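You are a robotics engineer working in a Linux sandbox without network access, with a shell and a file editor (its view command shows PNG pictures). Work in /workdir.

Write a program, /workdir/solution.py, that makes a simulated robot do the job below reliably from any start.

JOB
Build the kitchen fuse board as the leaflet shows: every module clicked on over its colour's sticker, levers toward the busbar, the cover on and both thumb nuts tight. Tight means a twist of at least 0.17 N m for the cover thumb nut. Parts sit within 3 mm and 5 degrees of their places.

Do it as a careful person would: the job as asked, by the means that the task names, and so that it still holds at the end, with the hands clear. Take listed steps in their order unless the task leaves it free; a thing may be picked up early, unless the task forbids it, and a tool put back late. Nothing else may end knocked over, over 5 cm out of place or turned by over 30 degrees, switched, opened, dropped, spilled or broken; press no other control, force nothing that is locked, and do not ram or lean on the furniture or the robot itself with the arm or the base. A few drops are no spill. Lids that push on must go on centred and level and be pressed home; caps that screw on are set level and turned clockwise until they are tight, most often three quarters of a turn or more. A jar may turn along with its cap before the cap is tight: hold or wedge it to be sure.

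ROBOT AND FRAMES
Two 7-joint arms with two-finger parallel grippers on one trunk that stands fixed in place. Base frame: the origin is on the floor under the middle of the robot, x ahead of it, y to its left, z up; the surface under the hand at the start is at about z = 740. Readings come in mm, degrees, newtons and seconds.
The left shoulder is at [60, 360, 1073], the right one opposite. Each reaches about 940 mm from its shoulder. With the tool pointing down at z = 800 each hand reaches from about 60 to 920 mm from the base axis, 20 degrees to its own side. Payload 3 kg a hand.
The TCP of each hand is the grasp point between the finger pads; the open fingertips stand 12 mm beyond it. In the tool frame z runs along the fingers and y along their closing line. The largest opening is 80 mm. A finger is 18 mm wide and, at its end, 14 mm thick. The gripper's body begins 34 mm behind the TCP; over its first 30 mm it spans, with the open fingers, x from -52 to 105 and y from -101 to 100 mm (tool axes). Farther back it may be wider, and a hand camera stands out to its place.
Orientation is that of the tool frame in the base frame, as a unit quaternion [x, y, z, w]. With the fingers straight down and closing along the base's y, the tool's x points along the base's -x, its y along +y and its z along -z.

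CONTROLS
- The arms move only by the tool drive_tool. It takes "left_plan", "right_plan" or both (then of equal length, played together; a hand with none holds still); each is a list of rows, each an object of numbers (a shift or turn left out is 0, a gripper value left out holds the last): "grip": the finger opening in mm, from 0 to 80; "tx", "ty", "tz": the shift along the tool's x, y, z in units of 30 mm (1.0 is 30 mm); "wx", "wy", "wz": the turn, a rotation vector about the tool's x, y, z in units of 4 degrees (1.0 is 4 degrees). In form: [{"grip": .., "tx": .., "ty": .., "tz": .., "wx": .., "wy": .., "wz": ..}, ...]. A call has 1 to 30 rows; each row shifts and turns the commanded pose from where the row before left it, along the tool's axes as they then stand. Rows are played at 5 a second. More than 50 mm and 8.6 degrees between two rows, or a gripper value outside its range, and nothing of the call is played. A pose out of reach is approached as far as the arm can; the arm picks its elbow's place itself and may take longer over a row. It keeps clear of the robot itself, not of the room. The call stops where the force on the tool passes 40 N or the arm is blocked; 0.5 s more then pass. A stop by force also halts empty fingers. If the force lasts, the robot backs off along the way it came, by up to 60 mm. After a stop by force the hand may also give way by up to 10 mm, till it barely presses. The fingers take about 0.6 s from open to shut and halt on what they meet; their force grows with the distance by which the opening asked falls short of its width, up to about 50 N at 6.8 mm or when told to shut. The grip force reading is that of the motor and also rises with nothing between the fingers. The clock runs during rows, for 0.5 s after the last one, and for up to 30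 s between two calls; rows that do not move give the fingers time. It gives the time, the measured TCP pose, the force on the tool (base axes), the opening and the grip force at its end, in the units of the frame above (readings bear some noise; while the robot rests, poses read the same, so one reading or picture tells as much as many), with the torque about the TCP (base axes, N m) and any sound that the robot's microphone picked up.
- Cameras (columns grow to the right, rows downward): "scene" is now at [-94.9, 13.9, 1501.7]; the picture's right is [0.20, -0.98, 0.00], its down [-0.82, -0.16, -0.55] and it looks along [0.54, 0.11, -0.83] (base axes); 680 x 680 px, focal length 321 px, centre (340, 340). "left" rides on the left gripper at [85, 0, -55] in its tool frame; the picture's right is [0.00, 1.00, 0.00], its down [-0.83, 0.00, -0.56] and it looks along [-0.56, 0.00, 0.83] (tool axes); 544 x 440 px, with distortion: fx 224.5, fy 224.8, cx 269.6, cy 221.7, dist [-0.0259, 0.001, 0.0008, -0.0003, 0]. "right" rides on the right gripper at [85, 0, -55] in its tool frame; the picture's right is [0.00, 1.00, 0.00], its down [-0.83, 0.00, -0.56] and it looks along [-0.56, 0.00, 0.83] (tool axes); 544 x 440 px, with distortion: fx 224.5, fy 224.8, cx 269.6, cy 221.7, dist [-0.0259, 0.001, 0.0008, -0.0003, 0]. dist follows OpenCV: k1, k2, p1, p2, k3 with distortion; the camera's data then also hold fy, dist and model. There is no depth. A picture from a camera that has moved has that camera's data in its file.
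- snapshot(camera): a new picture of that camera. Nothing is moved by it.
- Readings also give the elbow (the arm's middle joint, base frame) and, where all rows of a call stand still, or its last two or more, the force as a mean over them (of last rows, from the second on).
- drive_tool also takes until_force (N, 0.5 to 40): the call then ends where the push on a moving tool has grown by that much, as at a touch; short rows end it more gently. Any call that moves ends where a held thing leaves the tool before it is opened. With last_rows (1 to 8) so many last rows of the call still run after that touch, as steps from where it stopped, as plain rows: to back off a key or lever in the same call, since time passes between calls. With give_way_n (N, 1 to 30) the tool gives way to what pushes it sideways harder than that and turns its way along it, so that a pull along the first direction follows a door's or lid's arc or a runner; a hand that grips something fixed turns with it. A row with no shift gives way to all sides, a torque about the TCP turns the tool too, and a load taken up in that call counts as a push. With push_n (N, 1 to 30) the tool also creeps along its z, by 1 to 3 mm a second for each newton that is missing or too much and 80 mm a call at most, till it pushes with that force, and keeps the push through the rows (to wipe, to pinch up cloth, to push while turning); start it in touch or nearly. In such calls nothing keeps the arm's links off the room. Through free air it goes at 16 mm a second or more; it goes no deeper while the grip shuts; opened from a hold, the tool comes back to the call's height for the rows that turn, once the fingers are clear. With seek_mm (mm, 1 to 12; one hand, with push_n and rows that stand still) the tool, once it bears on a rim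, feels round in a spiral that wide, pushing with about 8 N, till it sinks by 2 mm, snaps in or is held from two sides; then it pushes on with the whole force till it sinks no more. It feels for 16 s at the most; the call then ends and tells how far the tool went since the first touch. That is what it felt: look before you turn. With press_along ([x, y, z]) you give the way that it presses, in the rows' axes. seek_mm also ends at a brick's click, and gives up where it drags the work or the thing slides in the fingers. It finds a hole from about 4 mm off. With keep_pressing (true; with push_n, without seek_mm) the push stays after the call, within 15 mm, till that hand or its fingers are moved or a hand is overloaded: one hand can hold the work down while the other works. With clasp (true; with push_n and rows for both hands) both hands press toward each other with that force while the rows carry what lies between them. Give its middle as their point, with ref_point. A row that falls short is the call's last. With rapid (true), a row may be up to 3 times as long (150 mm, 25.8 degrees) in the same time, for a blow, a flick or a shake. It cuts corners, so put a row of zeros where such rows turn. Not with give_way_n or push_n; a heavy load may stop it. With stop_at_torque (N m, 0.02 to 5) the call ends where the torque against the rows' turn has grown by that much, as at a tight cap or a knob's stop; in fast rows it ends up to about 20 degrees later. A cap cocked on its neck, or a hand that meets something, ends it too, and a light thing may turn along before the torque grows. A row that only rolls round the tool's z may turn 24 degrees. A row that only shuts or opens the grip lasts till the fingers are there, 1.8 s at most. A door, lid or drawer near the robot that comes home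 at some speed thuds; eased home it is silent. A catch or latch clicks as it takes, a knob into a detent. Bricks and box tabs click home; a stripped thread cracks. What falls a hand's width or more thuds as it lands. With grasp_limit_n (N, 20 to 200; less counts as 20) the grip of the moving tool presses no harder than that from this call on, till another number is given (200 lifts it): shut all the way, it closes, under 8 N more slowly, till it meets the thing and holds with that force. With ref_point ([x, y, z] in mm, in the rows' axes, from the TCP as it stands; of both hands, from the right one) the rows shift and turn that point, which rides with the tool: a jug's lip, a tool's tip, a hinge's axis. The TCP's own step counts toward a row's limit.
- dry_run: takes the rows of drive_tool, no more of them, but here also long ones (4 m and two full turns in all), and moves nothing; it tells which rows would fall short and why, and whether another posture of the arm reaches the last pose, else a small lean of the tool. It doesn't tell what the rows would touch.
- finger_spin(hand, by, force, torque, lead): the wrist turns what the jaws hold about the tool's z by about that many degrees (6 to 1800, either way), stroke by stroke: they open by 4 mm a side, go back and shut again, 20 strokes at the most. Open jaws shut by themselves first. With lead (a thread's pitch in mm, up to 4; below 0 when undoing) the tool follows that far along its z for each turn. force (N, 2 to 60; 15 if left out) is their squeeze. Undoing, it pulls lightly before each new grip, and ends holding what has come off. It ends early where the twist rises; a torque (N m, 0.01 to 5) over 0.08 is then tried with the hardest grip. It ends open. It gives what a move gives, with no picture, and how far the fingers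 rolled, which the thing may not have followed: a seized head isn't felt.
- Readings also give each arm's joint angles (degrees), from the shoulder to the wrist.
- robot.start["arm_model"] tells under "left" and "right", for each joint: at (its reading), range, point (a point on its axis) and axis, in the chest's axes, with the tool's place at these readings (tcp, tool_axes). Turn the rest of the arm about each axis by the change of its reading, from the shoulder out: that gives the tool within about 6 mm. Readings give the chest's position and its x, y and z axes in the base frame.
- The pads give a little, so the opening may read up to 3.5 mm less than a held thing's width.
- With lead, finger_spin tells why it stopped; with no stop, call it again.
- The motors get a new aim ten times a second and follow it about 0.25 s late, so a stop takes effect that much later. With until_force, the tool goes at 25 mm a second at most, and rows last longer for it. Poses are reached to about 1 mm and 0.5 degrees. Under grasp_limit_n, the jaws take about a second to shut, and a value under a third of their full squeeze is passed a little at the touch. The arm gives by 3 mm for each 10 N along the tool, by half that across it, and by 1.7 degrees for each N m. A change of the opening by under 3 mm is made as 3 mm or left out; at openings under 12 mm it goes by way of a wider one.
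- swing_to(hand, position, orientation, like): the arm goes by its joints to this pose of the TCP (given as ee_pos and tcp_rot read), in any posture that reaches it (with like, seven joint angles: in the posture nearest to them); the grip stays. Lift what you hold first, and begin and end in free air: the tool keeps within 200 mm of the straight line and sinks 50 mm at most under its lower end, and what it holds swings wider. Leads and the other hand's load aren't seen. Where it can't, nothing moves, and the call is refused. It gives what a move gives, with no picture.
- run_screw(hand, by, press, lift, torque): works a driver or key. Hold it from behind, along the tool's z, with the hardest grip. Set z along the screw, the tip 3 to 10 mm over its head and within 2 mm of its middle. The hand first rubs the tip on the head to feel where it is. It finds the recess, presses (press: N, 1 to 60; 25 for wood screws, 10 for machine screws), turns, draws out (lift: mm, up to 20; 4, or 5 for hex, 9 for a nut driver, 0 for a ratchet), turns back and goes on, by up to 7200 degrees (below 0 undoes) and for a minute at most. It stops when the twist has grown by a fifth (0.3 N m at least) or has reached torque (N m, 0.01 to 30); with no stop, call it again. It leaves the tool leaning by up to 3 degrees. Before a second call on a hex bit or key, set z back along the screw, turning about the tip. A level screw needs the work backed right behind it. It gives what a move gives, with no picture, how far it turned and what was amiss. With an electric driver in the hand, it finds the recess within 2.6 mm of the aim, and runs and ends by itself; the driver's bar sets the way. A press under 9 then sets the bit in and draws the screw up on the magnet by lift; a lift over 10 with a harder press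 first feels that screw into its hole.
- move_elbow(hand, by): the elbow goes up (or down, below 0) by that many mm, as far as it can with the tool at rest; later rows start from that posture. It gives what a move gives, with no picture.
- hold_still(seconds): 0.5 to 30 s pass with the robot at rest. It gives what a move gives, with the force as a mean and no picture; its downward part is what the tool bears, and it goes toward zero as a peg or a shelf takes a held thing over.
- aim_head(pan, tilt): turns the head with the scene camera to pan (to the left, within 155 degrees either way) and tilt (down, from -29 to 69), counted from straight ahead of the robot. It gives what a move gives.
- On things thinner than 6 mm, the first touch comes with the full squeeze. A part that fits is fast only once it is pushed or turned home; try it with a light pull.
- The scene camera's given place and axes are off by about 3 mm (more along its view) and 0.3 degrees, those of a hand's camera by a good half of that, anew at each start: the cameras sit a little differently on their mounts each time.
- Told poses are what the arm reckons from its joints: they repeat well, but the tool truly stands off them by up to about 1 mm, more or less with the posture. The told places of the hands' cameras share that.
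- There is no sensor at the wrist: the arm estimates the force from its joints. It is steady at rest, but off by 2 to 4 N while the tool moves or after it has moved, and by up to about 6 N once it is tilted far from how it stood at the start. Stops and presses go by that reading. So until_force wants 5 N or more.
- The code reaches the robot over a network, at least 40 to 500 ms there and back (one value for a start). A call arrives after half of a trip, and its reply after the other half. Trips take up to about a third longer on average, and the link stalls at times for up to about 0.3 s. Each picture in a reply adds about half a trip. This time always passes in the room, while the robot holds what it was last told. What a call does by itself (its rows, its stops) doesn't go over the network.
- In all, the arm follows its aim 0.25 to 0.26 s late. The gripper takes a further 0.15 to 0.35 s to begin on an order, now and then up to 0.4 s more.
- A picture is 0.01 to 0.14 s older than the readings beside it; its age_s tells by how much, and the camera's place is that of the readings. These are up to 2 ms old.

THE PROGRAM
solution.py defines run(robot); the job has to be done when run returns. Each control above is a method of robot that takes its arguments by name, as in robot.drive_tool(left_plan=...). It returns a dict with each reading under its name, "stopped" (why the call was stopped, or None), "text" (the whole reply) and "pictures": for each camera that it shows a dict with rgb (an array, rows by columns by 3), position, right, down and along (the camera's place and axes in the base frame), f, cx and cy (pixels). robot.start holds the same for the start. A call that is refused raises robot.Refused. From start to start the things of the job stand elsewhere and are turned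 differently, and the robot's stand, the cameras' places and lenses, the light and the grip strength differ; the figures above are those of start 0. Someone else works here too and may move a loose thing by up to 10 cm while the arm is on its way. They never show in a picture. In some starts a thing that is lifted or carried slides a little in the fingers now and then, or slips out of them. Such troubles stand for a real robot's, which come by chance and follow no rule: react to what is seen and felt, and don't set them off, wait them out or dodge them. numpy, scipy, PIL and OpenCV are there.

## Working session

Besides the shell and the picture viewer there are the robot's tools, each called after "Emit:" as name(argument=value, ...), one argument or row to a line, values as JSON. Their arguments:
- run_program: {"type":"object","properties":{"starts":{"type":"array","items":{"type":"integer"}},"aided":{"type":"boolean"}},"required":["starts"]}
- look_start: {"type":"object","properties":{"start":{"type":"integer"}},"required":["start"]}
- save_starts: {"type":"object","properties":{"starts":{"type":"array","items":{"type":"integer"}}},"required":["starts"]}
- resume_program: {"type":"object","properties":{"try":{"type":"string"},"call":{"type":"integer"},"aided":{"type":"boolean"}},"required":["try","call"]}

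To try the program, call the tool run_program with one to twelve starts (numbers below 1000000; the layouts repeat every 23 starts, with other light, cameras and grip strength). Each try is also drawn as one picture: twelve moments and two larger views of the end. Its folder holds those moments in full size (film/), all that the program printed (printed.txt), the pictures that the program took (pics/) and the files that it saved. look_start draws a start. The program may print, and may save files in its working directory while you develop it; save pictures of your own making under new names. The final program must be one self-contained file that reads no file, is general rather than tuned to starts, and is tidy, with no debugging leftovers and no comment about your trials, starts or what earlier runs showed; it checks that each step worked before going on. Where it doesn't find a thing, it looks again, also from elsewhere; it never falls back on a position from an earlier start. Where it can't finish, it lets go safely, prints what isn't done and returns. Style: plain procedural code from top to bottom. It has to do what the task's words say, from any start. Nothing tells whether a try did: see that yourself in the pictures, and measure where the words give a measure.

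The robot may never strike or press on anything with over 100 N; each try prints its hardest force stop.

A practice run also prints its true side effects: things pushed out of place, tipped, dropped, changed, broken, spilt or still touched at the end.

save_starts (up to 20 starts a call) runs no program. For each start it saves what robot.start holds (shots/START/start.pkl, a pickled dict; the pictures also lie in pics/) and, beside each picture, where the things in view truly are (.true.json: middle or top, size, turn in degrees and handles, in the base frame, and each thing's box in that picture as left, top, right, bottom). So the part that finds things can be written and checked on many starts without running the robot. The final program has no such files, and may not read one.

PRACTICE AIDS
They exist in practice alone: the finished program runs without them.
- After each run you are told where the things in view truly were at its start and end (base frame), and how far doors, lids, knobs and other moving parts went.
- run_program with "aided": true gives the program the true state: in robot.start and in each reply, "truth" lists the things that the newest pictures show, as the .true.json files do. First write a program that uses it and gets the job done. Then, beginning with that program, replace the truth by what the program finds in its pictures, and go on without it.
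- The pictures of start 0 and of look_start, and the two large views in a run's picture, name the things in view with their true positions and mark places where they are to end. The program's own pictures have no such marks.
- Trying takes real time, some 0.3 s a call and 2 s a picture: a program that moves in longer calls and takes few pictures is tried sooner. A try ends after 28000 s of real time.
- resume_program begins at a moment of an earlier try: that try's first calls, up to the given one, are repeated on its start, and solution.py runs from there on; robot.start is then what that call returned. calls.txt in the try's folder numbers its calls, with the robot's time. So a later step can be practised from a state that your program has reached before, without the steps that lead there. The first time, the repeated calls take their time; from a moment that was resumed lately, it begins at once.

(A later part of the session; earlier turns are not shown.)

```bash
cd /workdir; cat src/85_insert*; cat exp/dev.py; cat exp/e21.py
```

```text
# ---------------------------------------------------------------- putting things into the case

def see_case(view, hiding):
    """Corrects the case's pose from the view, in which that thing hides a part of it; False if the case is not there."""
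    case = JOB['case']
    around = [hiding, *nearby(centre_of(case), others_than(case, hiding), 200)]
    fitted = fit(case, [view], np.array([3, 3, 0.8, 0.15, 0.15, 2]), around, blurs=(4, 3, 2, 1.5, 1, 0.7, 0.7))
    log_fit('case', view, case, fitted, around, [])  #dev
    if fitted['sharpness'] < 0.27:
        return False
    case['pose'], JOB['case as seen'] = level(fitted), fitted['pose']
    return True


def sight(refine):
    """Looks at load and case together; False if one of them is gone."""
    if load_gone():
        return False
    view = look(JOB['hand'])
    see_load(view, refine)
    return see_case(view, held())


def tool_for(pose):
    """The tool's pose that brings the load to that pose in the case."""
    return JOB['case as seen'] @ pose @ JOB['load']['grasp']


def bring_over(seat):
    """Brings the load by sight to just above where it begins to enter its seat, on a way that keeps off its neighbours."""
    hand, kind = JOB['hand'], JOB['load']['kind']
    place, least, height = aside(kind, seat, 3), ENTRY.get(kind, 6) + 4, HOVER - 3
    wide = frame((2 * outward(seat), 2.5, 0)) @ place if on_rail(kind) else place
    JOB['case as seen'] = JOB['case']['pose']
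    if not travel(hand, tool_for(raised(wide, HOVER))):
        return False
    for _ in range(3):
        if not sight(True) or not settle(hand, tool_for(raised(wide, height)), 1):
            break
        height = lower(hand, tool_for(wide), least, 9)
        if height < least + 2:
            return sight(False) and settle(hand, tool_for(raised(place, least)), 0.4)
        note('blocked', height)  #dev
        height += 15
        move(hand, raised(tool_now(hand), 15))
    return False


def enter_rail(seat):
    """Lets the load down astride the rail, feeling for it if need be; True if it got there."""
    hand, kind = JOB['hand'], JOB['load']['kind']
    for shift in (0, 0.8, -0.8, 1.6, -1.6, 2.4, -2.4):
        goal = tool_for(aside(kind, frame((0, shift, 0)) @ seat, 3))
        if shift:
            settle(hand, raised(goal, 9), 0.4)
        height = lower(hand, goal, 1.5)
        rep('lowered %.1f' % shift, goal)  #dev
        if height < 3.5:
            return True
    return False


def click_on(seat):
    """Slides the load along the rail to its place and presses; True once it snaps on."""
    hand, along = JOB['hand'], JOB['case']['pose'][:3, 0]
    for place in (aside(JOB['load']['kind'], seat, GAP), *(frame((outward(seat) * gap, 0, 0)) @ seat for gap in (0, 1.6, -1))):
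        shift = along @ (tool_for(place) - tool_now(hand))[:3, 3]
        if 'snap' in JOB['sounds'] or load_gone() or not move(hand, frame(along * shift) @ tool_now(hand), step=1):
            break
        press(hand, PRESS)
        rep('pressed', tool_for(seat))  #dev
    return 'snap' in JOB['sounds']


def seek(hand, width):
    """Feels round in a spiral for a way down."""
    call('drive_tool', **{hand + '_plan': [{}] * 3}, push_n=9, seek_mm=width, press_along=(-tool_now(hand)[2, :3]).tolist())


def enter_socket(seat):
    """Lets the load down into its seat, feeling for it if need be; True if it went in. A nut has to rest on its thread."""
    hand, kind = JOB['hand'], JOB['load']['kind']
    goal, lowest = tool_for(seat), 1 if kind == 'nut' else LET_GO.get(kind, 0)
    inside = (lowest + ENTRY[kind]) / 2 + 3 * (kind == 'nut')
    if lower(hand, goal, lowest) > inside:
        rep('lowered', goal)  #dev
        seek(hand, 3)
    rep('entered', goal)  #dev
    x, y, height = (tool_now(hand) - goal)[:3, 3]
    return height <= inside and (kind != 'nut' or height > 4 and np.hypot(x, y) < 4)


def hang_cover(seat):
    """Brings the cover down until the finger in its window is just above the modules, from where it is to sink onto the studs."""
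    hand, goal = JOB['hand'], tool_for(seat)
    least = MODULE_TOP + 1.5 + FINGERTIP - (seat @ JOB['load']['grasp'])[2, 3]
    settle(hand, raised(goal, max(least, lower(hand, goal, least))), 0.35)
    rep('hung', goal)  #dev
    return not load_gone()


def poke(hand, point, most):
    """Presses on that point of the case with the shut fingertips; gives the height over it at which they bear."""
    tool = tool_now(hand)
    tip = apply(tool, [(-np.clip(100 * tool[2, 0], -9, 9), 0, FINGERTIP)])[0]
    goal = frame(apply(JOB['case as seen'], [point])[0] - tip) @ tool
    set_grip(hand, 0)
    settle(hand, raised(goal, 25))
    height = lower(hand, goal, -4)
    if height > -3:
        press(hand, most)
    rep('poked from %.1f' % height, goal)  #dev
    height = tool_now(hand)[2, 3] - goal[2, 3]
    move(hand, raised(goal, 40))
    return height


def press_neighbours(seat):
    """Presses on the modules next to the seat until each that was heard to come off has snapped on again."""
    done = [x for colour, x, _ in RAIL if x <= seat[0, 3] or all(kind != colour + ' module' for kind, _ in JOB['to do'])]
    for x in sorted(done, key=lambda x: abs(x - seat[0, 3] + 1))[:3]:
        if JOB['sounds'].count('snap') <= JOB['sounds'].count('pop'):
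            poke(JOB['hand'], (x, 12, MODULE_TOP), PRESS)
    return JOB['sounds'].count('snap') > JOB['sounds'].count('pop')


def seen_in_place(thing, seat, fast):
    """Looks at a thing that has been put in, twice if in doubt, and notes where it is. One felt to be fast has the benefit of the doubt."""
    hand, case = JOB['hand'], JOB['case']
    for _ in range(2):
        view = look(hand)
        see_case(view, dict(thing, pose=case['pose'] @ seat))
        place = JOB['case as seen'] @ seat
        fitted = fit(dict(thing, pose=place), [view], np.full(6, 2.0), [case])
        miss, thing['pose'] = np.linalg.inv(place) @ fitted['pose'], fitted['pose']
        log_fit('after', view, dict(thing, pose=place), fitted, [case], [])  #dev
        note('   seated', miss[:3, 3], rotation_vector(miss))  #dev
        near = (abs(miss[:3, 3]) < (3, 3, 5 if thing['kind'] == 'nut' else 3.5)).all() and np.linalg.norm(rotation_vector(miss)) < 5
        if fitted['samples'] < 20 or near and fitted['sharpness'] > 0.18:
            return True
        move(hand, raised(tool_now(hand), 25))
    return fast and fitted['sharpness'] < 0.4


def cover_on_case(thing, seat):
    """The pose, in the case, at which the cover is seen to lie on it, or None."""
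    view, case, shifts = look(JOB['hand']), JOB['case'], np.arange(-15, 15.1, 1.5)
    see_case(view, dict(thing, pose=case['pose'] @ raised(seat, 8)))
    place = JOB['case as seen'] @ seat
    starts = [raised(place, height) for height in (0, 8, 17)]
    starts += likely_poses(dict(thing, pose=starts[2]), view, [case], case['pose'][:3, :3], (shifts, shifts, [0], [0], [0], shifts / 2), 3)
    fits = [fit(dict(thing, pose=pose), [view], np.array([2, 2, 3, 3, 2, 1]), [case], axes=case['pose'][:3, :3]) for pose in starts]
    fitted = max(fits, key=lambda fitted: fitted['sharpness'])
    log_fit('cover', view, dict(thing, pose=place), fitted, [case], [fitted['sharpness'] for fitted in fits])  #dev
    return np.linalg.inv(JOB['case as seen']) @ fitted['pose'] if fitted['sharpness'] > 0.3 else None


def press_cover(thing, seat, yaw):
    """Bears on the cover at both sides of its window, and slides it into line if it has caught on the modules; True once it is down."""
    hand, bearing_on = JOB['hand'], hand_pose((0, 0, COVER + FINGERTIP), yaw)
    set_grip(hand, 70)
    for _ in range(5):
        lies = cover_on_case(thing, seat) if travel(hand, JOB['case']['pose'] @ raised(seat, 75) @ bearing_on) else None
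        if lies is None:
            break
        thing['pose'] = JOB['case']['pose'] @ lies
        note('   cover lies', lies[:3, 3] - seat[:3, 3], rotation_vector(lies))  #dev
        start, goal = (JOB['case as seen'] @ pose @ bearing_on for pose in (flat(*lies[:2, 3], seat[2, 3], rotation_vector(lies)[2]), seat))
        settle(hand, raised(start, 35))
        height = lower(hand, start, -4, 8)
        rep('bears', goal)  #dev
        if height > 3:
            drive(hand, line(tool_now(hand), raised(goal, height), 0.7), push_n=8)
            rep('slid', goal)  #dev
            seek(hand, 3)
            rep('sought', goal)  #dev
        height = tool_now(hand)[2, 3] - goal[2, 3]
        move(hand, raised(tool_now(hand), 60))
        if abs(height) <= 3:
            return True
    return False


def roll(hand, by, step, **options):
    """Turns the tool clockwise about its own axis."""
    count = min(30, int(abs(by) / step) + 1)
    call('drive_tool', **{hand + '_plan': [{'wz': float(by / count / 4)}] * count}, **options)


def free_stroke(hand, centre):
    """The yaws at which the longest stroke at that place begins and ends."""
    points = around(obstacles(standing()), centre, 60)
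    middle = bearing(hand, frame(centre)) + SIDE[hand] * (EASY_LOW[6] + EASY_HIGH[6]) / 2
    yaws = middle + np.arange(120, -121, -10)
    tools = np.array([hand_pose(centre, yaw) for yaw in yaws])
    free = (reach(hand, tools, points) > 0) & [clearance(tool, body_boxes(), points) >= 7 for tool in tools]
    runs = np.split(np.arange(len(yaws)), np.flatnonzero(np.diff(free)) + 1)
    longest = max(runs, key=lambda run: free[run].sum())
    return yaws[longest[0]], yaws[longest[-1]]


def wind_back(hand, goal):
    """Turns the open fingers back round the nut."""
    roll(hand, -wrap(np.diff([yaw_pitch(pose)[0] for pose in line_to(hand, goal)])).sum(), 20)
    move(hand, goal)


def screw_on(centre, width):
    """Turns the nut down, stroke by stroke, and slowly once it resists, until its twist has halted four strokes; gives the outcome."""
    hand, turned, halted, firm = JOB['hand'], 0, False, 0
    first, last = free_stroke(hand, centre)
    note('stroke', first, last)  #dev
    for _ in range(70):
        wind_back(hand, hand_pose(centre, first))
        set_grip(hand, 0)
        gripped, slow, yaw = abs(opening(hand) - width) < 3.5, halted, yaw_pitch(tool_now(hand))[0]
        if gripped and slow:
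            roll(hand, 50, 2, stop_at_torque=TWIST + 0.1)
        elif gripped:
            roll(hand, max(first - last, 30), 8, stop_at_torque=TWIST, **({'push_n': 5} if turned < 400 else {}))
        halted, pull = 'torque' in str(JOB['reply']['stopped']), force_now(hand)
        turned += (yaw - yaw_pitch(tool_now(hand))[0] + 20) % 360 - 20
        firm = firm + halted if halted or slow else 0
        set_grip(hand, width + 2 * RELEASE)
        note('   turned %d' % turned, 'pull', pull - force_now(hand), 'halted', halted, firm)  #dev
        centre = centre + np.append(np.clip(0.08 * (pull - force_now(hand))[:2], -1, 1), 0)
        if firm == 4 or not gripped or turned > 3600:
            break
    return 'seated' if firm == 4 else 'failed' if turned < 360 else 'stuck'


def put_in(seat):
    """Lets the load into its seat and presses it home if it is to snap in; True if that was felt or heard."""
    kind = JOB['load']['kind']
    if on_rail(kind):
        return enter_rail(seat) and click_on(seat)
    if kind == 'cover':
        return hang_cover(seat)
    if not enter_socket(seat):
        return False
    if kind.endswith('bar'):
        press(JOB['hand'], 25 if kind == 'busbar' else PRESS)
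        rep('pressed', tool_for(seat))  #dev
    return 'snap' in JOB['sounds'] or not kind.endswith(' bar')


def bring_in(seat):
    """Tries up to three times to get the load into its seat."""
    for _ in range(3):
        if load_gone() or not bring_over(seat):
            break
        if put_in(seat):
            return True
        note('FAILED')  #dev
        move(JOB['hand'], raised(tool_now(JOB['hand']), HOVER))
    return False


def insert(thing, seat):
    """Puts the load into its seat, lets go, makes it fast and checks it; gives the outcome as carry_out does."""
    hand, kind, load, JOB['sounds'] = JOB['hand'], thing['kind'], JOB['load'], ''
    entered, middle = bring_in(seat), centre_of(held())
    if not entered and not (kind == 'cover' and load_gone() and np.linalg.norm((middle - centre_of(JOB['case']))[:2]) < 20):
        return 'failed'
    let_go(load['width'] + RELEASE * {'nut': 2, 'cover': 3}.get(kind, 1))
    outcome = screw_on(np.append(middle[:2], (JOB['case as seen'] @ seat)[2, 3] + NUT + 3), load['width']) if kind == 'nut' else 'seated'
    move(hand, raised(tool_now(hand), 45))
    if outcome != 'seated':
        return outcome
    if kind == 'cover' and not press_cover(thing, seat, yaw_pitch(load['grasp'])[0].round(-1)):
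        return 'failed'
    if kind == 'grommet':
        height = poke(hand, apply(seat, [(0, 0, GROMMET)])[0], 30)
        set_grip(hand, 40)
        if height > 1.7:  # only its grooved end lets it all the way down
            thing['pose'] = JOB['case']['pose'] @ raised(seat, GROMMET + height) @ frame(turn=TOP[0])
            return 'moved'
    if on_rail(kind) and not press_neighbours(seat):
        return 'stuck'
    loose = kind in ('grommet', 'busbar')
    if not seen_in_place(thing, seat, not loose):
        return 'moved' if loose else 'stuck'
    JOB['things'] = others_than(thing)
    add_to_case(kind, seat)
    return 'seated'

import json, pickle, time, os
np.set_printoptions(precision=1, suppress=True, linewidth=250)
JOB['calls'] = 0
LOG = open('log.txt', 'w') if os.environ.get('OFFLINE') is None else None
RESUME = None
def note(*a):
    s = '[%d %.0fs] ' % (JOB['calls'], JOB.get('reply', {}).get('t', 0)) + ' '.join(str(x) for x in a)
    if LOG: LOG.write(s + '\n'); LOG.flush()
    else: print(s)
def extra():
    r = JOB['reply']
    return [l[:260] for l in r['text'].split('\n') if l and not l.startswith(('left_', 'right_', 'chest', 'head', 't:', 'left joints', 'right joints', 'stops so far'))]
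def log_call(control, arguments):
    JOB['calls'] += 1
    ex = extra()
    if LOG:
        h = JOB['hand']; t = tool_now(h); C = JOB['case']['pose'] if JOB.get('case') else np.eye(4)
        with open('trace.txt', 'a') as f:
            f.write('%d %s %s %s %s F %s T %s op %s %s %s\n' % (JOB['calls'], control[:5], h[0], (np.linalg.inv(C) @ t)[:3, 3], np.round(yaw_pitch(t), 1), force_now(h) @ C[:3, :3],
                    (100 * np.array(JOB['reply'][h + '_wrist_torque']) @ C[:3, :3]).round(), opening(h), 'STOP' if JOB['reply']['stopped'] else '', [l for l in ex if l.startswith('heard')] or ''))
    ex = [l.split('; the commanded')[0] for l in ex if 'changed by as much as was asked' not in l]
    if ex: note('   !', control, {k: v for k, v in arguments.items() if k in ('until_force', 'push_n', 'seek_mm')} or '', ex)
def shot(name, view, things, others=()):
    s = 2
    im = cv2.resize((255 * (view['image'][:400] / 255) ** .75).astype(np.uint8), None, fx=s, fy=s, interpolation=cv2.INTER_CUBIC)
    for k, t in enumerate(things):
        P = apply(t['pose'], MODELS[t['kind']]['edges'])
        for q in (project(view, P[showing_edges(view, t, others)])[0] + .5) * s - .5:
            cv2.circle(im, (int(q[0] * 16), int(q[1] * 16)), 10, ((255, 0, 0), (0, 255, 255))[k % 2], -1, cv2.LINE_AA, 4)
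    cv2.imwrite('v%04d_%s.jpg' % (JOB['calls'], name), im[:, :, ::-1])
def log_fit(tag, view, start, fitted, around, colour):
    ax = view['tool'][:3, :3] if tag == 'load' else np.eye(3)
    note('  fit', tag, start['kind'], 'shift', (centre_of(fitted) - centre_of(start)) @ ax, 'turn', rotation_vector(fitted['pose'] @ np.linalg.inv(start['pose'])) @ ax,
         'sharp %.2f n %d' % (fitted['sharpness'], fitted['samples']), np.round(colour, 2).tolist() or '')
    cv2.imwrite('i%04d.png' % JOB['calls'], view['image'][:, :, ::-1])
    with open('fits.pkl', 'ab') as f:
        pickle.dump({'call': JOB['calls'], 'tag': tag, 'kind': start['kind'], 'start': start['pose'], 'pose': fitted['pose'], 'left': len(JOB['to do']),
                     'view': {k: view[k] for k in ('focal', 'centre', 'hand', 'gap', 'tool', 'camera')}, 'around': [{'kind': t['kind'], 'pose': t['pose']} for t in around]}, f)
def log_survey(views):
    JOB.pop('debug', None)
    if JOB['surveys'] > 1:
        keep = [dict({k: v[k] for k in ('focal', 'centre', 'hand', 'gap', 'tool', 'camera')}, image=cv2.imencode('.png', v['image'])[1]) for v in views]
        pickle.dump({'views': keep, 'tints': JOB['tints'], 'things': JOB['things'], 'left': len(JOB['to do'])}, open('survey%04d.pkl' % JOB['calls'], 'wb'))
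    note('survey:', '; '.join('%s %s %s %.2f' % (t['kind'], centre_of(t)[:2].round().astype(int), ('up' if turn_of(t) in UPRIGHT else turn_of(t)) if rests_flat(t) else 'ASKEW %s' % t['pose'][2, :3].round(2).tolist(), t['merit']) for t in JOB['things']))
    missing = [k for k, _ in JOB['to do']]
    for t in JOB['things']:
        if t['kind'] in missing: missing.remove(t['kind'])
    if missing: print('survey', JOB['calls'], missing or '', [t['kind'] for t in JOB['things'] if not rests_flat(t)] or '')
def log_choice(kind, choice):
    if not choice: note('=== ', kind, 'NO PLAN'); print(kind, 'NO PLAN'); return
    th, o = choice; a = yaw_pitch(tool_at(th['pose'], o)); b = yaw_pitch(o['goal'] @ o['grasp'])
    note('=== ', kind, ('' if th['kind'] == kind else 'CLEAR ' + th['kind']) + ('SKEW' if 'skew' in o else ''), centre_of(th), '%s site %d %s y%d p%d > y%d p%d slack %d worth %.0f' % (o['hand'], o['site'], o['grasp'][:3, 3].round(1), *np.round(a), *np.round(b), o['gap'] - o['width'], o['worth']), 'SEAT' if 'seat' in o else 'to %s' % o['goal'][:2, 3])
def checkpoint(choice=None):
    state = {k: v for k, v in JOB.items() if k not in ('robot', 'reply')}; state['doubted'] = choice
    pickle.dump(state, open('state%04d.pkl' % JOB['calls'], 'wb'))
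    note('checkpoint', JOB['to do'][0][0] if JOB['to do'] else '', 'cpu %.0f' % time.process_time())
def resumed(robot):
    if RESUME is None: return False
    import base64, zlib
    JOB.update(pickle.loads(zlib.decompress(base64.b64decode(RESUME))), robot=robot, reply=robot.start)
    for kind, blocks in kind_blocks().items(): build_model(kind, blocks)
    done = steps()[:len(steps()) - len(JOB['to do'])]
    for kind, seats in done: add_to_case(kind, seats[0])
    JOB['to do'] = steps()[len(done):]; JOB.setdefault('surveys', 1); JOB.setdefault('failed', []); JOB.setdefault('leeway', 0); JOB.setdefault('fixtures', JOB['strangers'])
    if JOB.get('doubted'): survey(JOB.pop('doubted'))
    return True
def rep(tag, goal=None):
    h = JOB['hand']; r = JOB['reply']; t = tool_now(h); C = JOB['case']['pose'][:3, :3]
    note('##', tag, 'off', (t[:3, 3] - goal[:3, 3]) @ C, 'turn', rotation_vector(t @ np.linalg.inv(goal)) @ C, 'F', np.array(r[h + '_contact_force']) @ C, 'op', r[h + '_opening'])
SHOTS = []
def log_look(p, hand):
    JOB['calls'] += 1
    if not JOB['tints']:
        SHOTS.append(dict(p, hand=hand, tcp=JOB['reply'][hand + '_ee_pos'], gap=opening(hand)))
        if len(SHOTS) == 2 * len(SURVEY):
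            pickle.dump(SHOTS, open('survey.pkl', 'wb')); SHOTS.clear()

plain_take, DROPPED = take, set()
def take(thing, option):
    if not plain_take(thing, option): return False
    left = len(JOB['to do']); rng = np.random.default_rng([int(JOB['chest'][0, 3] * 1e3) % 1000, int(JOB['seed']), left, len(DROPPED) + JOB['surveys']])
    chance = {'busbar': 0.6, 'cover': 0.5, 'nut': 0.3}.get(thing['kind'], 0.22)
    if left in DROPPED or rng.random() > chance: return True
    DROPPED.add(left); hand = option['hand']
    JOB['case as seen'] = JOB['case']['pose']
    goal = tool_for(raised(option['seat'], HOVER)) if 'seat' in option else raised(option['goal'] @ option['grasp'], 30)
    if rng.random() < 0.2:
        rows = rows_through(line(tool_now(hand), raised(tool_now(hand), 100), 20)); k = int(rng.integers(0, 3))
    else:
        above, joints = rise(hand, goal, 0)
        if load_gone(): return True
        count = int(max(np.linalg.norm(above[:3, 3] - tool_now(hand)[:3, 3]) / 25, abs(joints - joints_now(hand)).max() / 5)) + 3
        rows = rows_through(forward(hand, np.linspace(joints_now(hand), joints, count))[0]); k = int(rng.random() ** 0.8 * len(rows))
    rows = rows[:k + 3]; rows[k]['grip'] = min(80.0, option['width'] + 14.0)
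    for first in range(0, len(rows), 30): call('drive_tool', **{hand + '_plan': rows[first:first + 30]})
    set_grip(hand, 0)
    where = apply(np.linalg.inv(JOB['case']['pose']), [centre_of(held())])[0].round().astype(int)
    note('DROP', thing['kind'], where); print('D', end=' ')
    return True
def run(robot):
    if not resumed(robot):
        begin(robot); survey()
    JOB['seed'] = centre_of(JOB['case'])[0] * 10 + SALT
    checkpoint()
    while JOB['to do']:
        if not install(*JOB['to do'][0]):
            print(JOB['calls'], 'GAVE UP', JOB['to do'][0][0]); note('GAVE UP')
            if JOB['to do'][0][0] in ('cover', 'nut') or not JOB['case']: break
        JOB['to do'].pop(0); checkpoint()
    for hand in sorted(SIDE, key=lambda hand: hand != JOB['hand']): park(hand)
SALT = 0
```

```bash
cd /workdir; cat tools/lg.sh; W=220 tools/lg.sh 038_start46 112 135; sed -n '/^11[5-9] /p;/^12[0-9] /p;/^13[0-2] /p' runs/038_start46/trace.txt | cut -c1-200
```

```text
#!/bin/bash
# lg.sh RUN FROM TO [pattern to drop]: compact log between two calls
awk -v a=$2 -v b=$3 '{n=substr($1,2)+0; if(n>=a&&n<=b)print}' /workdir/runs/$1/log.txt | grep -v -E "${4:-travel|checkpoint|push \[}" | sed -E 's/ +/ /g; s/\[ /[/g; s/ \]/]/g; s/-0\.([] ])/0\1/g; s/([0-9])\.([] ])/\1\2/g; s/ [0-9]+s\]/]/; s/stopped in row [0-9]+ \((left|right) hand\): //; s/the force on the tool passed its limit/LIMIT/; s/\(the readings are from after the stop\)//; s/drive_tool //' | cut -c1-${W:-190}
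[128] ## poked from -0.2 off [-0.3 2 10.5] turn [0.2 0.5 0.2] F [0.7 0.9 0.6] op 0.0
[130] === grommet [544.8 47.4 768.9] left site 0 [0 16 -1.5] y176 p50 > y-60 p-40 slack 6 worth 16 to [604.3 382.4]
[134] fit seen grommet shift [-0.3 -0.1 -0.1] turn [0.4 0 -0.2] sharp 0.56 n 70 [0.52, 0.52, 0.35]
115 drive l [-0.7 78.1 51.9] [175.9  36.9] F [-1.   2.4  0.5] T [-31. -15.   6.] op 0.0  
116 drive l [ 0.5 79.  44.9] [175.9  36.9] F [-1.   2.1  1.2] T [-13. -13.  -2.] op 0.0  
117 drive l [ 0.6 79.4 44.1] [175.9  36.9] F [-0.6  1.5  1.7] T [-16. -13.   2.] op 0.0 STOP 
118 drive l [ 0.5 79.4 44.1] [175.9  37. ] F [-1.4  1.6  4.4] T [-21. -10.   1.] op 0.0  
119 drive l [ 0.5 79.3 44.1] [176.   37.2] F [-1.8  2.7  9.3] T [-26. -17.   4.] op 0.0  
120 drive l [ 0.6 79.4 44.1] [176.   37.2] F [ 0.5  2.  16.1] T [-26. -15.   3.] op 0.0  
121 drive l [ 1.  79.4 44.3] [176.   37.5] F [-2.3  2.  15.5] T [-31. -20.  -1.] op 0.0  
122 drive l [ 0.8 79.3 44.3] [176.1  37.7] F [-1.4  1.2  7.9] T [-31. -18.   2.] op 0.0  
123 drive l [ 1.  79.7 44.3] [175.9  37.7] F [-0.7  0.4 12. ] T [-35. -21.   2.] op 0.0  
124 drive l [ 1.2 79.7 44.1] [176.1  37.9] F [-1.1  1.2 17.6] T [-28. -13.  -2.] op 0.0  
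125 drive l [ 1.3 79.7 44.1] [176.  38.] F [ 0.1  0.3 24.5] T [-32. -13.   1.] op 0.0  
126 drive l [ 1.3 79.7 44.1] [176.   38.1] F [-0.3  1.4 28.8] T [-30. -13.   2.] op 0.0  
127 drive l [ 1.3 79.7 44. ] [176.   38.1] F [ 0.1  1.  31. ] T [-31. -11.   3.] op 0.0  
128 drive l [-0.3 80.5 54.8] [176.1  37.3] F [0.7 0.9 0.6] T [-8.  3. 12.] op 0.0  
129 drive l [ 0.8 78.4 83.9] [176.   36.8] F [ 0.4  0.9 -1.3] T [-3. 24.  5.] op 0.0  
130 drive l [ 0.8 78.4 83.4] [176.   36.8] F [ 1.3  1.1 -1.5] T [-9. 27. -5.] op 40.0  
131 drive l [ 0.8 78.3 83.4] [176.   36.8] F [ 1.3  1.2 -1.4] T [-7. 25. -3.] op 18.0  
132 swing l [ 16.   79.  131.2] [176.   49.8] F [ 0.9  1.6 -1.9] T [-12.  27. -13.] op 18.0  
```

```bash
cd /workdir; for s in 40 43; do echo == $s; grep -n -E "=== +end stop|GAVE|stuck" runs/038_start$s/log.txt | cut -c1-150 | head -12; done; grep -h "pop" runs/03[5-8]*/log.txt | wc -l; grep -c "pop" runs/03[5-8]*/log.txt | grep -v ":0"
```

```text
== 40
333:[789 1225s] GAVE UP
532:[1186 1797s] ===  end stop  [733.1 174.2 758.6] left site 0 [-8.   0.  33.5] y-7 p15 > y-86 p15 slack 14 worth 15 SEAT
554:[1259 1891s] ===  end stop  [709.7  91.2 744.4] left site 0 [10.  0. 22.] y-33 p0 > y180 p0 slack 14 worth 22 to [786.5 202.5]
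564:[1283 1957s] ===  end stop  [767.5 202.4 744.5] left site 0 [12.5  0.  28. ] y-180 p50 > y180 p-40 slack 14 worth 12 to [362.5 287.5]
573:[1305 1994s] ===  end stop  [362.3 287.  759. ] right site 0 [-8.   0.  33.5] y0 p-15 > y94 p-15 slack 14 worth 14 SEAT
611:[1397 2105s] GAVE UP
613:[1397 2105s] ===  end stop  [571.3  -3.2 759. ] right site 0 [-10.    0.   39.5] y94 p-27 > y-150 p-27 slack 14 worth 17 to [315. -75.]
631:[1460 2209s] ===  end stop NO PLAN
643:[1507 2302s] ===  end stop NO PLAN
655:[1554 2395s] ===  end stop NO PLAN
667:[1601 2489s] ===  end stop NO PLAN
679:[1648 2584s] ===  end stop NO PLAN
== 43
486:[914 1497s] ===  end stop  [795.1 116.8 758.9] left site 0 [-8.   0.  33.5] y-157 p15 > y5 p15 slack 14 worth 15 SEAT
508:[986 1625s] ===  end stop  [909.   87.5 758.5] left site 0 [ 4.  -0.  41.5] y-17 p-45 > y180 p-45 slack 14 worth 16 to [452.5 222.5]
518:[1009 1696s] ===  end stop  [453.3 222.5 759. ] left site 0 [ 8.   0.  33.5] y0 p15 > y5 p15 slack 14 worth 15 SEAT
540:[1046 1756s] ===  end stop  [805.   74.4 744.1] left site 2 [12.5  0.  22. ] y-28 p-8 > y180 p-8 slack 14 worth 21 to [512.5 211. ]
550:[1068 1795s] ===  end stop  [512.6 230.4 744.5] left site 0 [12.5  0.  34. ] y90 p50 > y180 p-40 slack 14 worth 19 to [452.5 222.5]
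559:[1090 1839s] ===  end stop  [452.5 221.9 759. ] right site 0 [ 4.   0.  36.5] y0 p0 > y-175 p0 slack 14 worth 16 SEAT
578:[1153 1941s] ===  end stop  [430.9 222.5 744.7] left site 0 [10.  0. 22.] y179 p0 > y30 p0 slack 14 worth 23 to [501.  220.5]
588:[1177 2013s] ===  end stop  [518.3 230.1 744.5] left site 0 [12.5  0.  34. ] y30 p50 > y180 p-40 slack 14 worth 19 to [457.5 222.5]
597:[1199 2054s] ===  end stop  [457.8 222.3 759. ] right site 0 [ 4.  -0.  36.5] y-180 p0 > y5 p0 slack 14 worth 16 SEAT
646:[1278 2168s] GAVE UP
10
runs/035_start60/log.txt:1
runs/038_start38/log.txt:1
runs/038_start39/log.txt:4
runs/038_start40/log.txt:2
runs/038_start43/log.txt:1
runs/038_start46/log.txt:1
```

```bash
cd /workdir; W=200 tools/lg.sh 038_start40 1305 1397 'travel|checkpoint'; echo; W=200 tools/lg.sh 038_start43 1199 1278 'travel|checkpoint|push \['
```

```text
[1305] === end stop [362.3 287 759] right site 0 [-8 0 33.5] y0 p-15 > y94 p-15 slack 14 worth 14 SEAT
[1312] fit seen end stop shift [2.3 -0.1 -0.1] turn [0 0 -0.3] sharp 0.37 n 151 [0.34, 0.35, 0.35]
[1314] fit seen end stop shift [0.7 0.5 -0.1] turn [0 0 -0.5] sharp 0.40 n 155 [0.37, 0.37, 0.37]
[1323] gripped 47.3 of 48.0 off [-0.4 -0.3 0.7]
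[1327] fit load end stop shift [0.1 0.1 0.1] turn [0.1 -0.1 0] sharp 0.52 n 118 [0.52, 0.52, 0.55, 0.5]
[1327] fit case case shift [0.6 1.4 1.2] turn [0.4 -0.1 -0.2] sharp 0.53 n 841 
[1334] fit case case shift [0.4 0.6 0.7] turn [0.4 0 0.1] sharp 0.42 n 304 
[1339] ## lowered 0.0 off [-0.1 -0.2 8.4] turn [0.3 0 -0.1] F [-3.6 0.6 0.5] op 47.3
[1341] ## lowered 0.8 off [-0.3 0 8.5] turn [-0.4 0 -0.1] F [-4.2 -0.4 1.6] op 47.3
[1347] ## lowered -0.8 off [-0.2 -1.7 5.5] turn [-0.5 -0.2 -0.2] F [-4.2 1.1 2.2] op 47.3
[1348] ! ['heard: pop']
[1349] ! ['heard: snap']
[1352] ## lowered 1.6 off [0.3 -0.4 7.9] turn [0 -0.2 0.3] F [-1.7 0.8 0.7] op 47.3
[1358] ## lowered -1.6 off [-0.4 1.1 2.9] turn [0.5 0.4 0.2] F [-2 2.7 3.3] op 47.3
[1362] ! ['heard: pop, pop']
[1365] push [-1.6 -1.9 1.5] z 0.0
[1366] push [-2.6 -1.8 5] z 0.0
[1367] push [-3.6 -1.8 9.3] z -0.2
[1368] push [-3.8 -0.7 12.7] z -0.2
[1369] push [-4.7 -0.4 19.4] z -0.5
[1370] ! ['heard: snap']
[1370] push [-4.1 -0.3 21.6] z -1.0
[1371] ## poked from 1.1 off [0 0.7 0.2] turn [0 0 0] F [0 3.1 2] op 0.0
[1380] push [0.9 -0.9 1] z 0.0
[1381] push [0.1 -1.2 3.8] z -0.1
[1382] push [0.5 -0.2 8.6] z -0.2
[1383] push [-0.3 -0.1 13] z -0.3
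[1384] push [-2.1 -0.4 18.5] z -0.5
[1385] push [-2.8 -0.5 21.3] z -0.7
[1386] ! ['heard: snap']
[1386] push [-1.9 -0.1 22.9] z -1.5
[1387] ## poked from 1.0 off [-0.2 0.5 -0.4] turn [0 0 0] F [-0.2 0.3 0] op 0.0
[1396] ## poked from -3.2 off [0.1 0.3 -3.2] turn [-0.1 0 -0.3] F [-0.5 0.8 3.8] op 0.0
[1397] GAVE UP
[1397] === end stop [571.3 -3.2 759] right site 0 [-10 0 39.5] y94 p-27 > y-150 p-27 slack 14 worth 17 to [315 -75]

[1199] === end stop [457.8 222.3 759] right site 0 [4 0 36.5] y-180 p0 > y5 p0 slack 14 worth 16 SEAT
[1205] fit seen end stop shift [0.9 -0.5 -0.8] turn [0 0 -0.3] sharp 0.63 n 144 [0.28, 0.28, 0.28]
[1207] fit seen end stop shift [-0.4 0.8 -0.5] turn [0 0 0.4] sharp 0.74 n 153 [0.24, 0.24, 0.24]
[1213] gripped 47.4 of 48.0 off [-0.1 0.2 0.2]
[1217] fit load end stop shift [0.4 0.1 -0.1] turn [-0.1 0.1 0] sharp 0.62 n 118 [0.62, 0.63, 0.6, 0.58]
[1217] fit case case shift [0.8 1.1 0.1] turn [0 -0.1 -0.1] sharp 0.56 n 1117 
[1224] fit load end stop shift [0.7 0 -0.7] turn [-0.1 -0.1 0] sharp 0.61 n 105 [0.61, 0.62, 0.58, 0.39]
[1224] fit case case shift [-0.3 -0.7 0] turn [0 -0.1 0] sharp 0.62 n 324 
[1230] ! {'until_force': 6} ['heard: pop']
[1230] ## lowered 0.0 off [-0.6 0.2 2.4] turn [0 0.2 0] F [-0.5 -1.3 1.7] op 47.4
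[1232] ! ['heard: snap']
[1233] ## pressed off [1.7 0.5 0.4] turn [0 0 -0.1] F [0.1 -0.2 2.2] op 47.4
[1248] ! ['LIMIT at 41 N ']
[1248] ## poked from 0.3 off [-1 0.4 0.2] turn [-0.7 0.5 0] F [-2.1 -0.6 4.3] op 10.2
[1262] ! ['LIMIT at 40 N ']
[1262] ## poked from 0.4 off [-0.7 0.1 0.3] turn [-0.6 0.1 0] F [0.3 -1 4.4] op 0.0
[1277] ! ['LIMIT at 44 N ']
[1277] ## poked from 0.5 off [-0.8 0.7 0.4] turn [-0.6 0 0] F [0.6 -0.9 4.3] op 0.0
[1278] GAVE UP
[1278] === cover [576.8 -200.8 754.6] right site 1 [0 -51.5 26.5] y174 p0 > y180 p0 slack 14 worth 28 to [592.5 -190]
```

```bash
cd /workdir; grep -h "poked" runs/03[5-8]*/log.txt | awk '{print $7, $0}' | sed -E 's/.*poked from ([-0-9.]+) off \[ *([-0-9.]+) +([-0-9.]+) +([-0-9.]+) *\].*/\1 \4/' | sort -n -k2 | awk '{printf "%s/%s ", $1, $2}'; echo; grep -h -B1 -A1 "pop" runs/035_start60/log.txt runs/038_start{38,39,46}/log.txt | cut -c1-220
```

```text
-3.2/-3.2 -0.8/-0.8 -0.8/-0.8 -0.8/-0.8 -0.5/-0.5 -0.3/-0.4 -0.4/-0.4 -0.4/-0.4 1.0/-0.4 -0.0/-0.3 -0.3/-0.3 -0.3/-0.3 -0.3/-0.3 -0.3/-0.3 -0.3/-0.3 -0.4/-0.3 -0.5/-0.3 0.0/-0.3 -0.2/-0.2 -0.3/-0.2 0.0/-0.2 0.0/-0.2 -0.0/-0.1 -0.1/-0.1 -0.1/-0.1 -0.1/-0.1 -0.1/-0.1 -0.3/-0.1 0.0/-0.1 0.0/-0.1 0.0/-0.1 0.0/-0.1 0.0/-0.1 0.0/-0.1 0.1/-0.1 0.1/-0.1 0.1/-0.1 0.1/-0.1 0.1/-0.1 0.1/-0.1 0.2/-0.1 0.3/-0.1 0.3/-0.1 -0.0/-0. -0.0/-0. -0.0/-0. -0.0/-0. -0.0/-0. -0.2/0. -0.2/0. 0.0/0. 0.0/0. 0.1/-0. 0.1/0. 0.1/0. 0.1/0. 0.1/0. 0.2/-0. 0.2/0. 0.2/0. 0.3/-0. -0.0/0.1 -0.0/0.1 -0.2/0.1 0.0/0.1 0.1/0.1 0.1/0.1 0.1/0.1 0.1/0.1 0.1/0.1 0.1/0.1 0.2/0.1 0.2/0.1 0.2/0.1 0.2/0.1 0.3/0.1 0.5/0.1 0.6/0.1 0.2/0.2 0.2/0.2 0.2/0.2 0.2/0.2 0.2/0.2 0.3/0.2 0.3/0.2 0.3/0.2 0.4/0.2 0.4/0.2 0.5/0.2 1.1/0.2 -0.0/0.3 -0.1/0.3 0.1/0.3 0.2/0.3 0.2/0.3 0.3/0.3 0.3/0.3 0.3/0.3 0.3/0.3 0.4/0.3 0.5/0.3 0.3/0.4 0.4/0.4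 0.5/0.4 0.5/0.4 0.5/0.5 0.6/0.6 0.6/0.6 0.6/0.6 0.3/0.7 0.6/0.7 3.2/3.2 -0.2/10.5 25.3/25.2 
[1183 1623s]      push [-1.7 -2.3  7.2] z -1.9
[1184 1624s]    ! drive_tool  ['heard: snap, pop, pop']
[1184 1624s]      push [-1.5 -5.6 10.4] z -2.9
--
[1792 2871s] ## lowered -0.8 off [-0.4 -0.4  6.8] turn [-0.3 -0.1 -0. ] F [-4.4  0.4 -0.3] op 47.3
[1793 2872s]    ! drive_tool  ['heard: pop']
[1796 2875s]    ! drive_tool  ['heard: snap']
--
[1208 1865s] ## lowered 0.0 off [-0.1 -0.6  6.2] turn [ 0.1 -0.1  0.1] F [ 0.4 -0.4 -0.4] op 47.2
[1214 1872s]    ! drive_tool {'until_force': 6} ['heard: pop']
[1214 1872s] ## lowered 0.8 off [-1.  -0.8  1.4] turn [ 0.3  0.2 -0.1] F [-1.5  1.2 -1.9] op 47.2
--
[1216 1874s]      push [-0.2  0.8  2.3] z -1.7
[1217 1875s]    ! drive_tool  ['heard: pop']
[1217 1875s]      push [1.4 3.1 9.1] z -2.0
[1218 1876s]      push [ 1.3  3.2 13.7] z -2.1
[1219 1877s]    ! drive_tool  ['heard: snap, pop']
[1219 1877s]      push [ 4.6  1.1 14.9] z -3.1
--
[1409 2190s]    cover lies [ 1.6  0.  10. ] [ 0.  -4.4  0.1]
[1412 2195s]    ! drive_tool {'until_force': 8} ['heard: pop']
[1412 2195s] ## bears off [ 1.5 -0.1 11.2] turn [0.  0.1 0. ] F [0.4 1.2 0. ] op 69.5
--
[2503 4012s] ## pressed off [-0.3  0.2  0.8] turn [ 0.6 -0.8 -0.3] F [ 0.9 -1.7 -0.1] op 53.2
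[2504 4013s]    ! drive_tool  ['heard: pop']
[2506 4014s]   fit case case shift [-0.  -0.1 -0.9] turn [-0.  -0.1  0. ] sharp 0.53 n 1368 
```

```bash
cd /workdir; W=200 tools/lg.sh 038_start39 1175 1275 'travel|checkpoint'; echo; W=200 tools/lg.sh 038_start38 1750 1830 'travel|checkpoint|push \['
```

```text
[1180] fallen end stop [(array([753., 152., 766]), 0.32)] best 0.32
[1180] survey: cover [570 -158] up 0.46; case [569 23] up 0.22; end stop [753 152] up 0.19; nut [346 55] up 0.17; nut [535 154] up 0.14
[1180] === end stop [752.8 152.1 759.2] left site 0 [4 0 36.5] y-168 p0 > y-2 p0 slack 14 worth 17 SEAT
[1186] fit seen end stop shift [-0.9 -0.5 -0.9] turn [0 0 0.1] sharp 0.44 n 145 [0.2, 0.2, 0.2]
[1188] fit seen end stop shift [-0.3 0.1 -0.8] turn [0 0 0.4] sharp 0.52 n 153 [0.19, 0.19, 0.17]
[1194] gripped 47.2 of 48.0 off [-0.2 0.5 0.1]
[1198] fit load end stop shift [-0.1 0.1 -0.4] turn [-0.1 0.2 0] sharp 0.45 n 117 [0.45, 0.51, 0.49, 0.47]
[1198] fit case case shift [0.3 -0.2 0.2] turn [0 -0.1 0] sharp 0.43 n 1078 
[1205] fit load end stop shift [0.5 0.1 -0.5] turn [0 0 0] sharp 0.39 n 105 [0.39, 0.51, 0.51, 0.49]
[1205] fit case case shift [0.1 -0.3 0.5] turn [-0.1 -0.1 -0.1] sharp 0.54 n 303 
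[1208] ## lowered 0.0 off [-0.1 -0.6 6.2] turn [0.1 -0.1 0.1] F [0.4 -0.4 -0.4] op 47.2
[1214] ! {'until_force': 6} ['heard: pop']
[1214] ## lowered 0.8 off [-1 -0.8 1.4] turn [0.3 0.2 -0.1] F [-1.5 1.2 -1.9] op 47.2
[1215] ! ['heard: snap']
[1215] push [6.8 1.8 -0.7] z 0.0
[1216] push [-0.2 0.8 2.3] z -1.7
[1217] ! ['heard: pop']
[1217] push [1.4 3.1 9.1] z -2.0
[1218] push [1.3 3.2 13.7] z -2.1
[1219] ! ['heard: snap, pop']
[1219] push [4.6 1.1 14.9] z -3.1
[1220] ! ['heard: snap']
[1220] ## pressed off [-0.1 -0.1 -1.4] turn [0.2 0 0.2] F [-6.5 1.3 1.1] op 47.2
[1227] push [0.2 0.9 -0.7] z 0.0
[1228] push [-1.4 1.9 4] z -0.1
[1229] push [-1 3 9.7] z -0.1
[1230] push [-2.3 1.9 14.1] z -0.2
[1231] push [-2.7 2.8 19.7] z -0.4
[1232] push [-2.5 1.8 24.2] z -0.4
[1233] push [-3.9 3.7 30.9] z -0.5
[1234] push [-3 2 34.4] z -0.5
[1235] ! ['LIMIT at 42 N ']
[1235] ## poked from 0.3 off [1.2 0.8 0.1] turn [0.1 0.2 0] F [-1.1 -0.2 -0.5] op 9.4
[1242] push [0.9 -1 -0.6] z 0.0
[1243] push [0.3 -0.4 3.3] z -0.1
[1244] push [0.9 0.5 8.9] z -0.1
[1245] push [-0.8 -0.4 13.2] z -0.2
[1246] ! ['heard: snap']
[1246] push [0.2 0.9 19] z -0.1
[1247] ## poked from 0.1 off [0.4 0.2 0] turn [0 0 0] F [-1.3 0.6 0.2] op 0.0
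[1249] fit case case shift [-0.8 0.3 0.4] turn [0 -0.2 0.2] sharp 0.42 n 1317 
[1249] fit after end stop shift [0.9 0.2 -1.5] turn [0 -1.2 0.2] sharp 0.41 n 112 
[1249] seated [-1.3 -0.2 -1.5] [0 1.2 0.2]
[1249] === cover [570.2 -158.1 754.9] left site 2 [112.3 0 26.5] y-90 p15 > y120 p15 slack 14 worth 26 to [415 232.5]
[1253] fit seen cover shift [0 0 0.8] turn [-0.1 0 0] sharp 0.55 n 427 [0.5, 0.5, 0.5]
[1255] fit seen cover shift [0.2 -0.2 1.3] turn [-0.1 -0.1 0] sharp 0.57 n 240 [0.49, 0.49, 0.49]
[1261] gripped 25.0 of 25.400000000000006 off [0.5 -0.3 -0.3]
[1264] DROP cover [37 -101 132]
[1265] put back 0.0

[1750] ## pressed off [1.9 0.6 0.8] turn [-0.2 0.2 0.1] F [0.3 4.2 2.4] op 44.3
[1753] fit case case shift [-0.1 0 -1.2] turn [0.3 0.3 0] sharp 0.55 n 1086 
[1753] fit after white module shift [-0.4 1.3 0.5] turn [-1 -0.1 0] sharp 0.69 n 86 
[1753] seated [0.7 0.4 0.5] [-0.2 1 0]
[1753] === end stop [765.8 91 759.5] right site 0 [-8 0 33.5] y30 p-15 > y85 p-15 slack 14 worth 14 SEAT
[1757] fit seen end stop shift [-0.6 1.9 -0.3] turn [0 0 -0.6] sharp 0.44 n 151 [0.43, 0.43, 0.43]
[1759] fit seen end stop shift [1.4 0.3 0.3] turn [0 0 -0.3] sharp 0.47 n 155 [0.46, 0.46, 0.46]
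[1766] gripped 47.3 of 48.0 off [0.3 -0.1 0.2]
[1770] fit load end stop shift [1.2 0.3 0.4] turn [0.1 0.1 0] sharp 0.56 n 118 [0.56, 0.48, 0.56, 0.53]
[1770] fit case case shift [1.9 0.4 0.5] turn [0.5 0.2 0.1] sharp 0.50 n 826 
[1777] fit case case shift [0.7 0.6 -0.2] turn [0.2 0.2 -0.1] sharp 0.36 n 302 
[1782] ## lowered 0.0 off [-0.5 0 9.9] turn [-0.2 0 0] F [-3.2 1.2 0] op 47.3
[1787] ## lowered 0.8 off [-0.6 0.8 8] turn [0.1 0.1 0] F [-1.7 2.1 0.1] op 47.3
[1792] ## lowered -0.8 off [-0.4 -0.4 6.8] turn [-0.3 -0.1 0] F [-4.4 0.4 -0.3] op 47.3
[1793] ! ['heard: pop']
[1796] ! ['heard: snap']
[1797] ## lowered 1.6 off [0.4 0.8 7.9] turn [0.1 0 0] F [-3.6 0.6 0.9] op 47.3
[1803] ## lowered -1.6 off [0.2 0.6 4.1] turn [0 -0.1 0.3] F [-0.7 1.9 2] op 47.3
[1808] ## lowered 2.4 off [-0.2 0.2 5.7] turn [-0.1 -0.1 -0.2] F [0 1.1 1.4] op 47.3
[1814] ## lowered -2.4 off [-0.3 0.4 5.6] turn [-0.1 -0.1 -0.3] F [-0.1 0.5 1.3] op 47.3
[1814] FAILED
[1819] fit load end stop shift [-0.1 0 0.1] turn [0.1 0 0] sharp 0.55 n 119 [0.55, 0.55, 0.47, 0.53]
[1819] fit case case shift [-0.7 0.3 0.4] turn [0.5 0 0] sharp 0.50 n 846 
[1826] fit case case shift [1.1 1.6 -0.1] turn [0.1 0.1 -0.4] sharp 0.49 n 303 
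```

```bash
cd /workdir; grep -h -E "lowered" runs/03[5-8]*/log.txt | grep -E "op 4[6-8]" | sed -E 's/.*lowered ([-0-9.]+) off \[ *([-0-9.]+) +([-0-9.]+) +([-0-9.]+) *\].*/\1/' | sort | uniq -c; sed -n '/^120[0-9] /p;/^121[0-9] /p;/^122[0-3] /p' runs/038_start39/trace.txt | cut -c1-170
```

```text
      4 -0.8
      4 -1.6
      3 -2.4
     53 0.0
      5 0.8
      4 1.6
      3 2.4
1200 drive l [110.1   3.1  81.5] [-1.3 -0.6] F [-0.4  0.2 -0.6] T [13.  3. 21.] op 47.2  
1201 drive l [112.2   2.8  63. ] [-1.9 -0.5] F [-1.8  0.1  0. ] T [  8. -15.  18.] op 47.2  
1202 drive l [110.5   2.   57.6] [-1.5  0.1] F [-1.2  0.7 -0.2] T [11. -2.  1.] op 47.2  
1203 drive l [110.6   2.5  52.4] [-1.5 -0.3] F [-0.5 -1.  -1.1] T [21. 11. 11.] op 47.2  
1204 drive l [111.4   2.4  52.6] [-1.5 -0.3] F [ 0.2 -0.3 -0.4] T [12. 19.  7.] op 47.2  
1206 drive l [109.3   0.7  52.4] [-2.1 -0.5] F [-1.3 -0.3 -0.7] T [15. 12. -4.] op 47.2  
1207 drive l [108.9  -0.2  52.3] [-1.5 -0. ] F [-0.2 -0.2 -1.2] T [ 12.   9. -10.] op 47.2  
1208 drive l [109.   -0.5  48.5] [-1.6 -0.1] F [ 0.4 -0.4 -0.4] T [10. 22.  5.] op 47.2 STOP 
1209 drive l [109.    1.2  50.9] [-1.6 -0.1] F [-1.2 -0.8 -2.8] T [19.  1. -4.] op 47.2  
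1210 drive l [109.4   1.4  51.5] [-1.9 -0.3] F [-1.1 -0.2 -0.9] T [ 8. 10. -5.] op 47.2  
1211 drive l [109.2   0.3  51.3] [-1.9 -0.3] F [-0.9  0.1 -0.2] T [ 9. 15. -2.] op 47.2  
1212 drive l [108.6   1.1  51.3] [-1.4 -0.5] F [ 0.5  0.1 -0.3] T [12. 16. -6.] op 47.2  
1213 drive l [108.5   1.2  47.3] [-1.9  0.1] F [-0.2 -0.   0.1] T [ 1.  6. 12.] op 47.2  
1214 drive l [108.1   0.1  43.7] [-1.8 -0.5] F [-1.5  1.2 -1.9] T [ 3. 14.  8.] op 47.2 STOP ['heard: pop']
1215 drive l [108.3   0.3  44.2] [-1.7 -0.3] F [-6.7 -2.  -0.7] T [13. 19. -2.] op 47.2  ['heard: snap']
1216 drive l [109.8   0.4  42.5] [-1.7 -0.1] F [ 0.2 -0.8  2.3] T [ 11.  10. -11.] op 47.2  
1217 drive l [108.3   0.4  42.2] [-1.5 -0.3] F [-1.3 -3.1  9.1] T [16. 11.  4.] op 47.2  ['heard: pop']
1218 drive l [108.3   0.4  42.1] [-1.5 -0.6] F [-1.2 -3.2 13.7] T [20. 14.  4.] op 47.2  
1219 drive l [107.7  -0.   41.1] [-1.5 -0.5] F [-4.6 -1.2 14.9] T [ 0. -2.  4.] op 47.2  ['heard: snap, pop']
1220 drive l [108.   -0.   40.9] [-1.5 -0.2] F [-6.5  1.3  1.1] T [17.  5. 17.] op 47.2  ['heard: snap']
1221 drive l [107.9   0.2  42.1] [-1.5 -0.2] F [-1.7 -1.2  0.1] T [34.  1.  1.] op 52.3  
1222 drive l [110.1   0.3  86.5] [-1.5 -0.5] F [-0.6 -0.  -1.9] T [13. -7.  3.] op 52.3  
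1223 drive l [110.1   0.4  86.1] [-1.5 -0.3] F [-0.8 -0.7 -2.3] T [20. -9.  7.] op 0.0  
```

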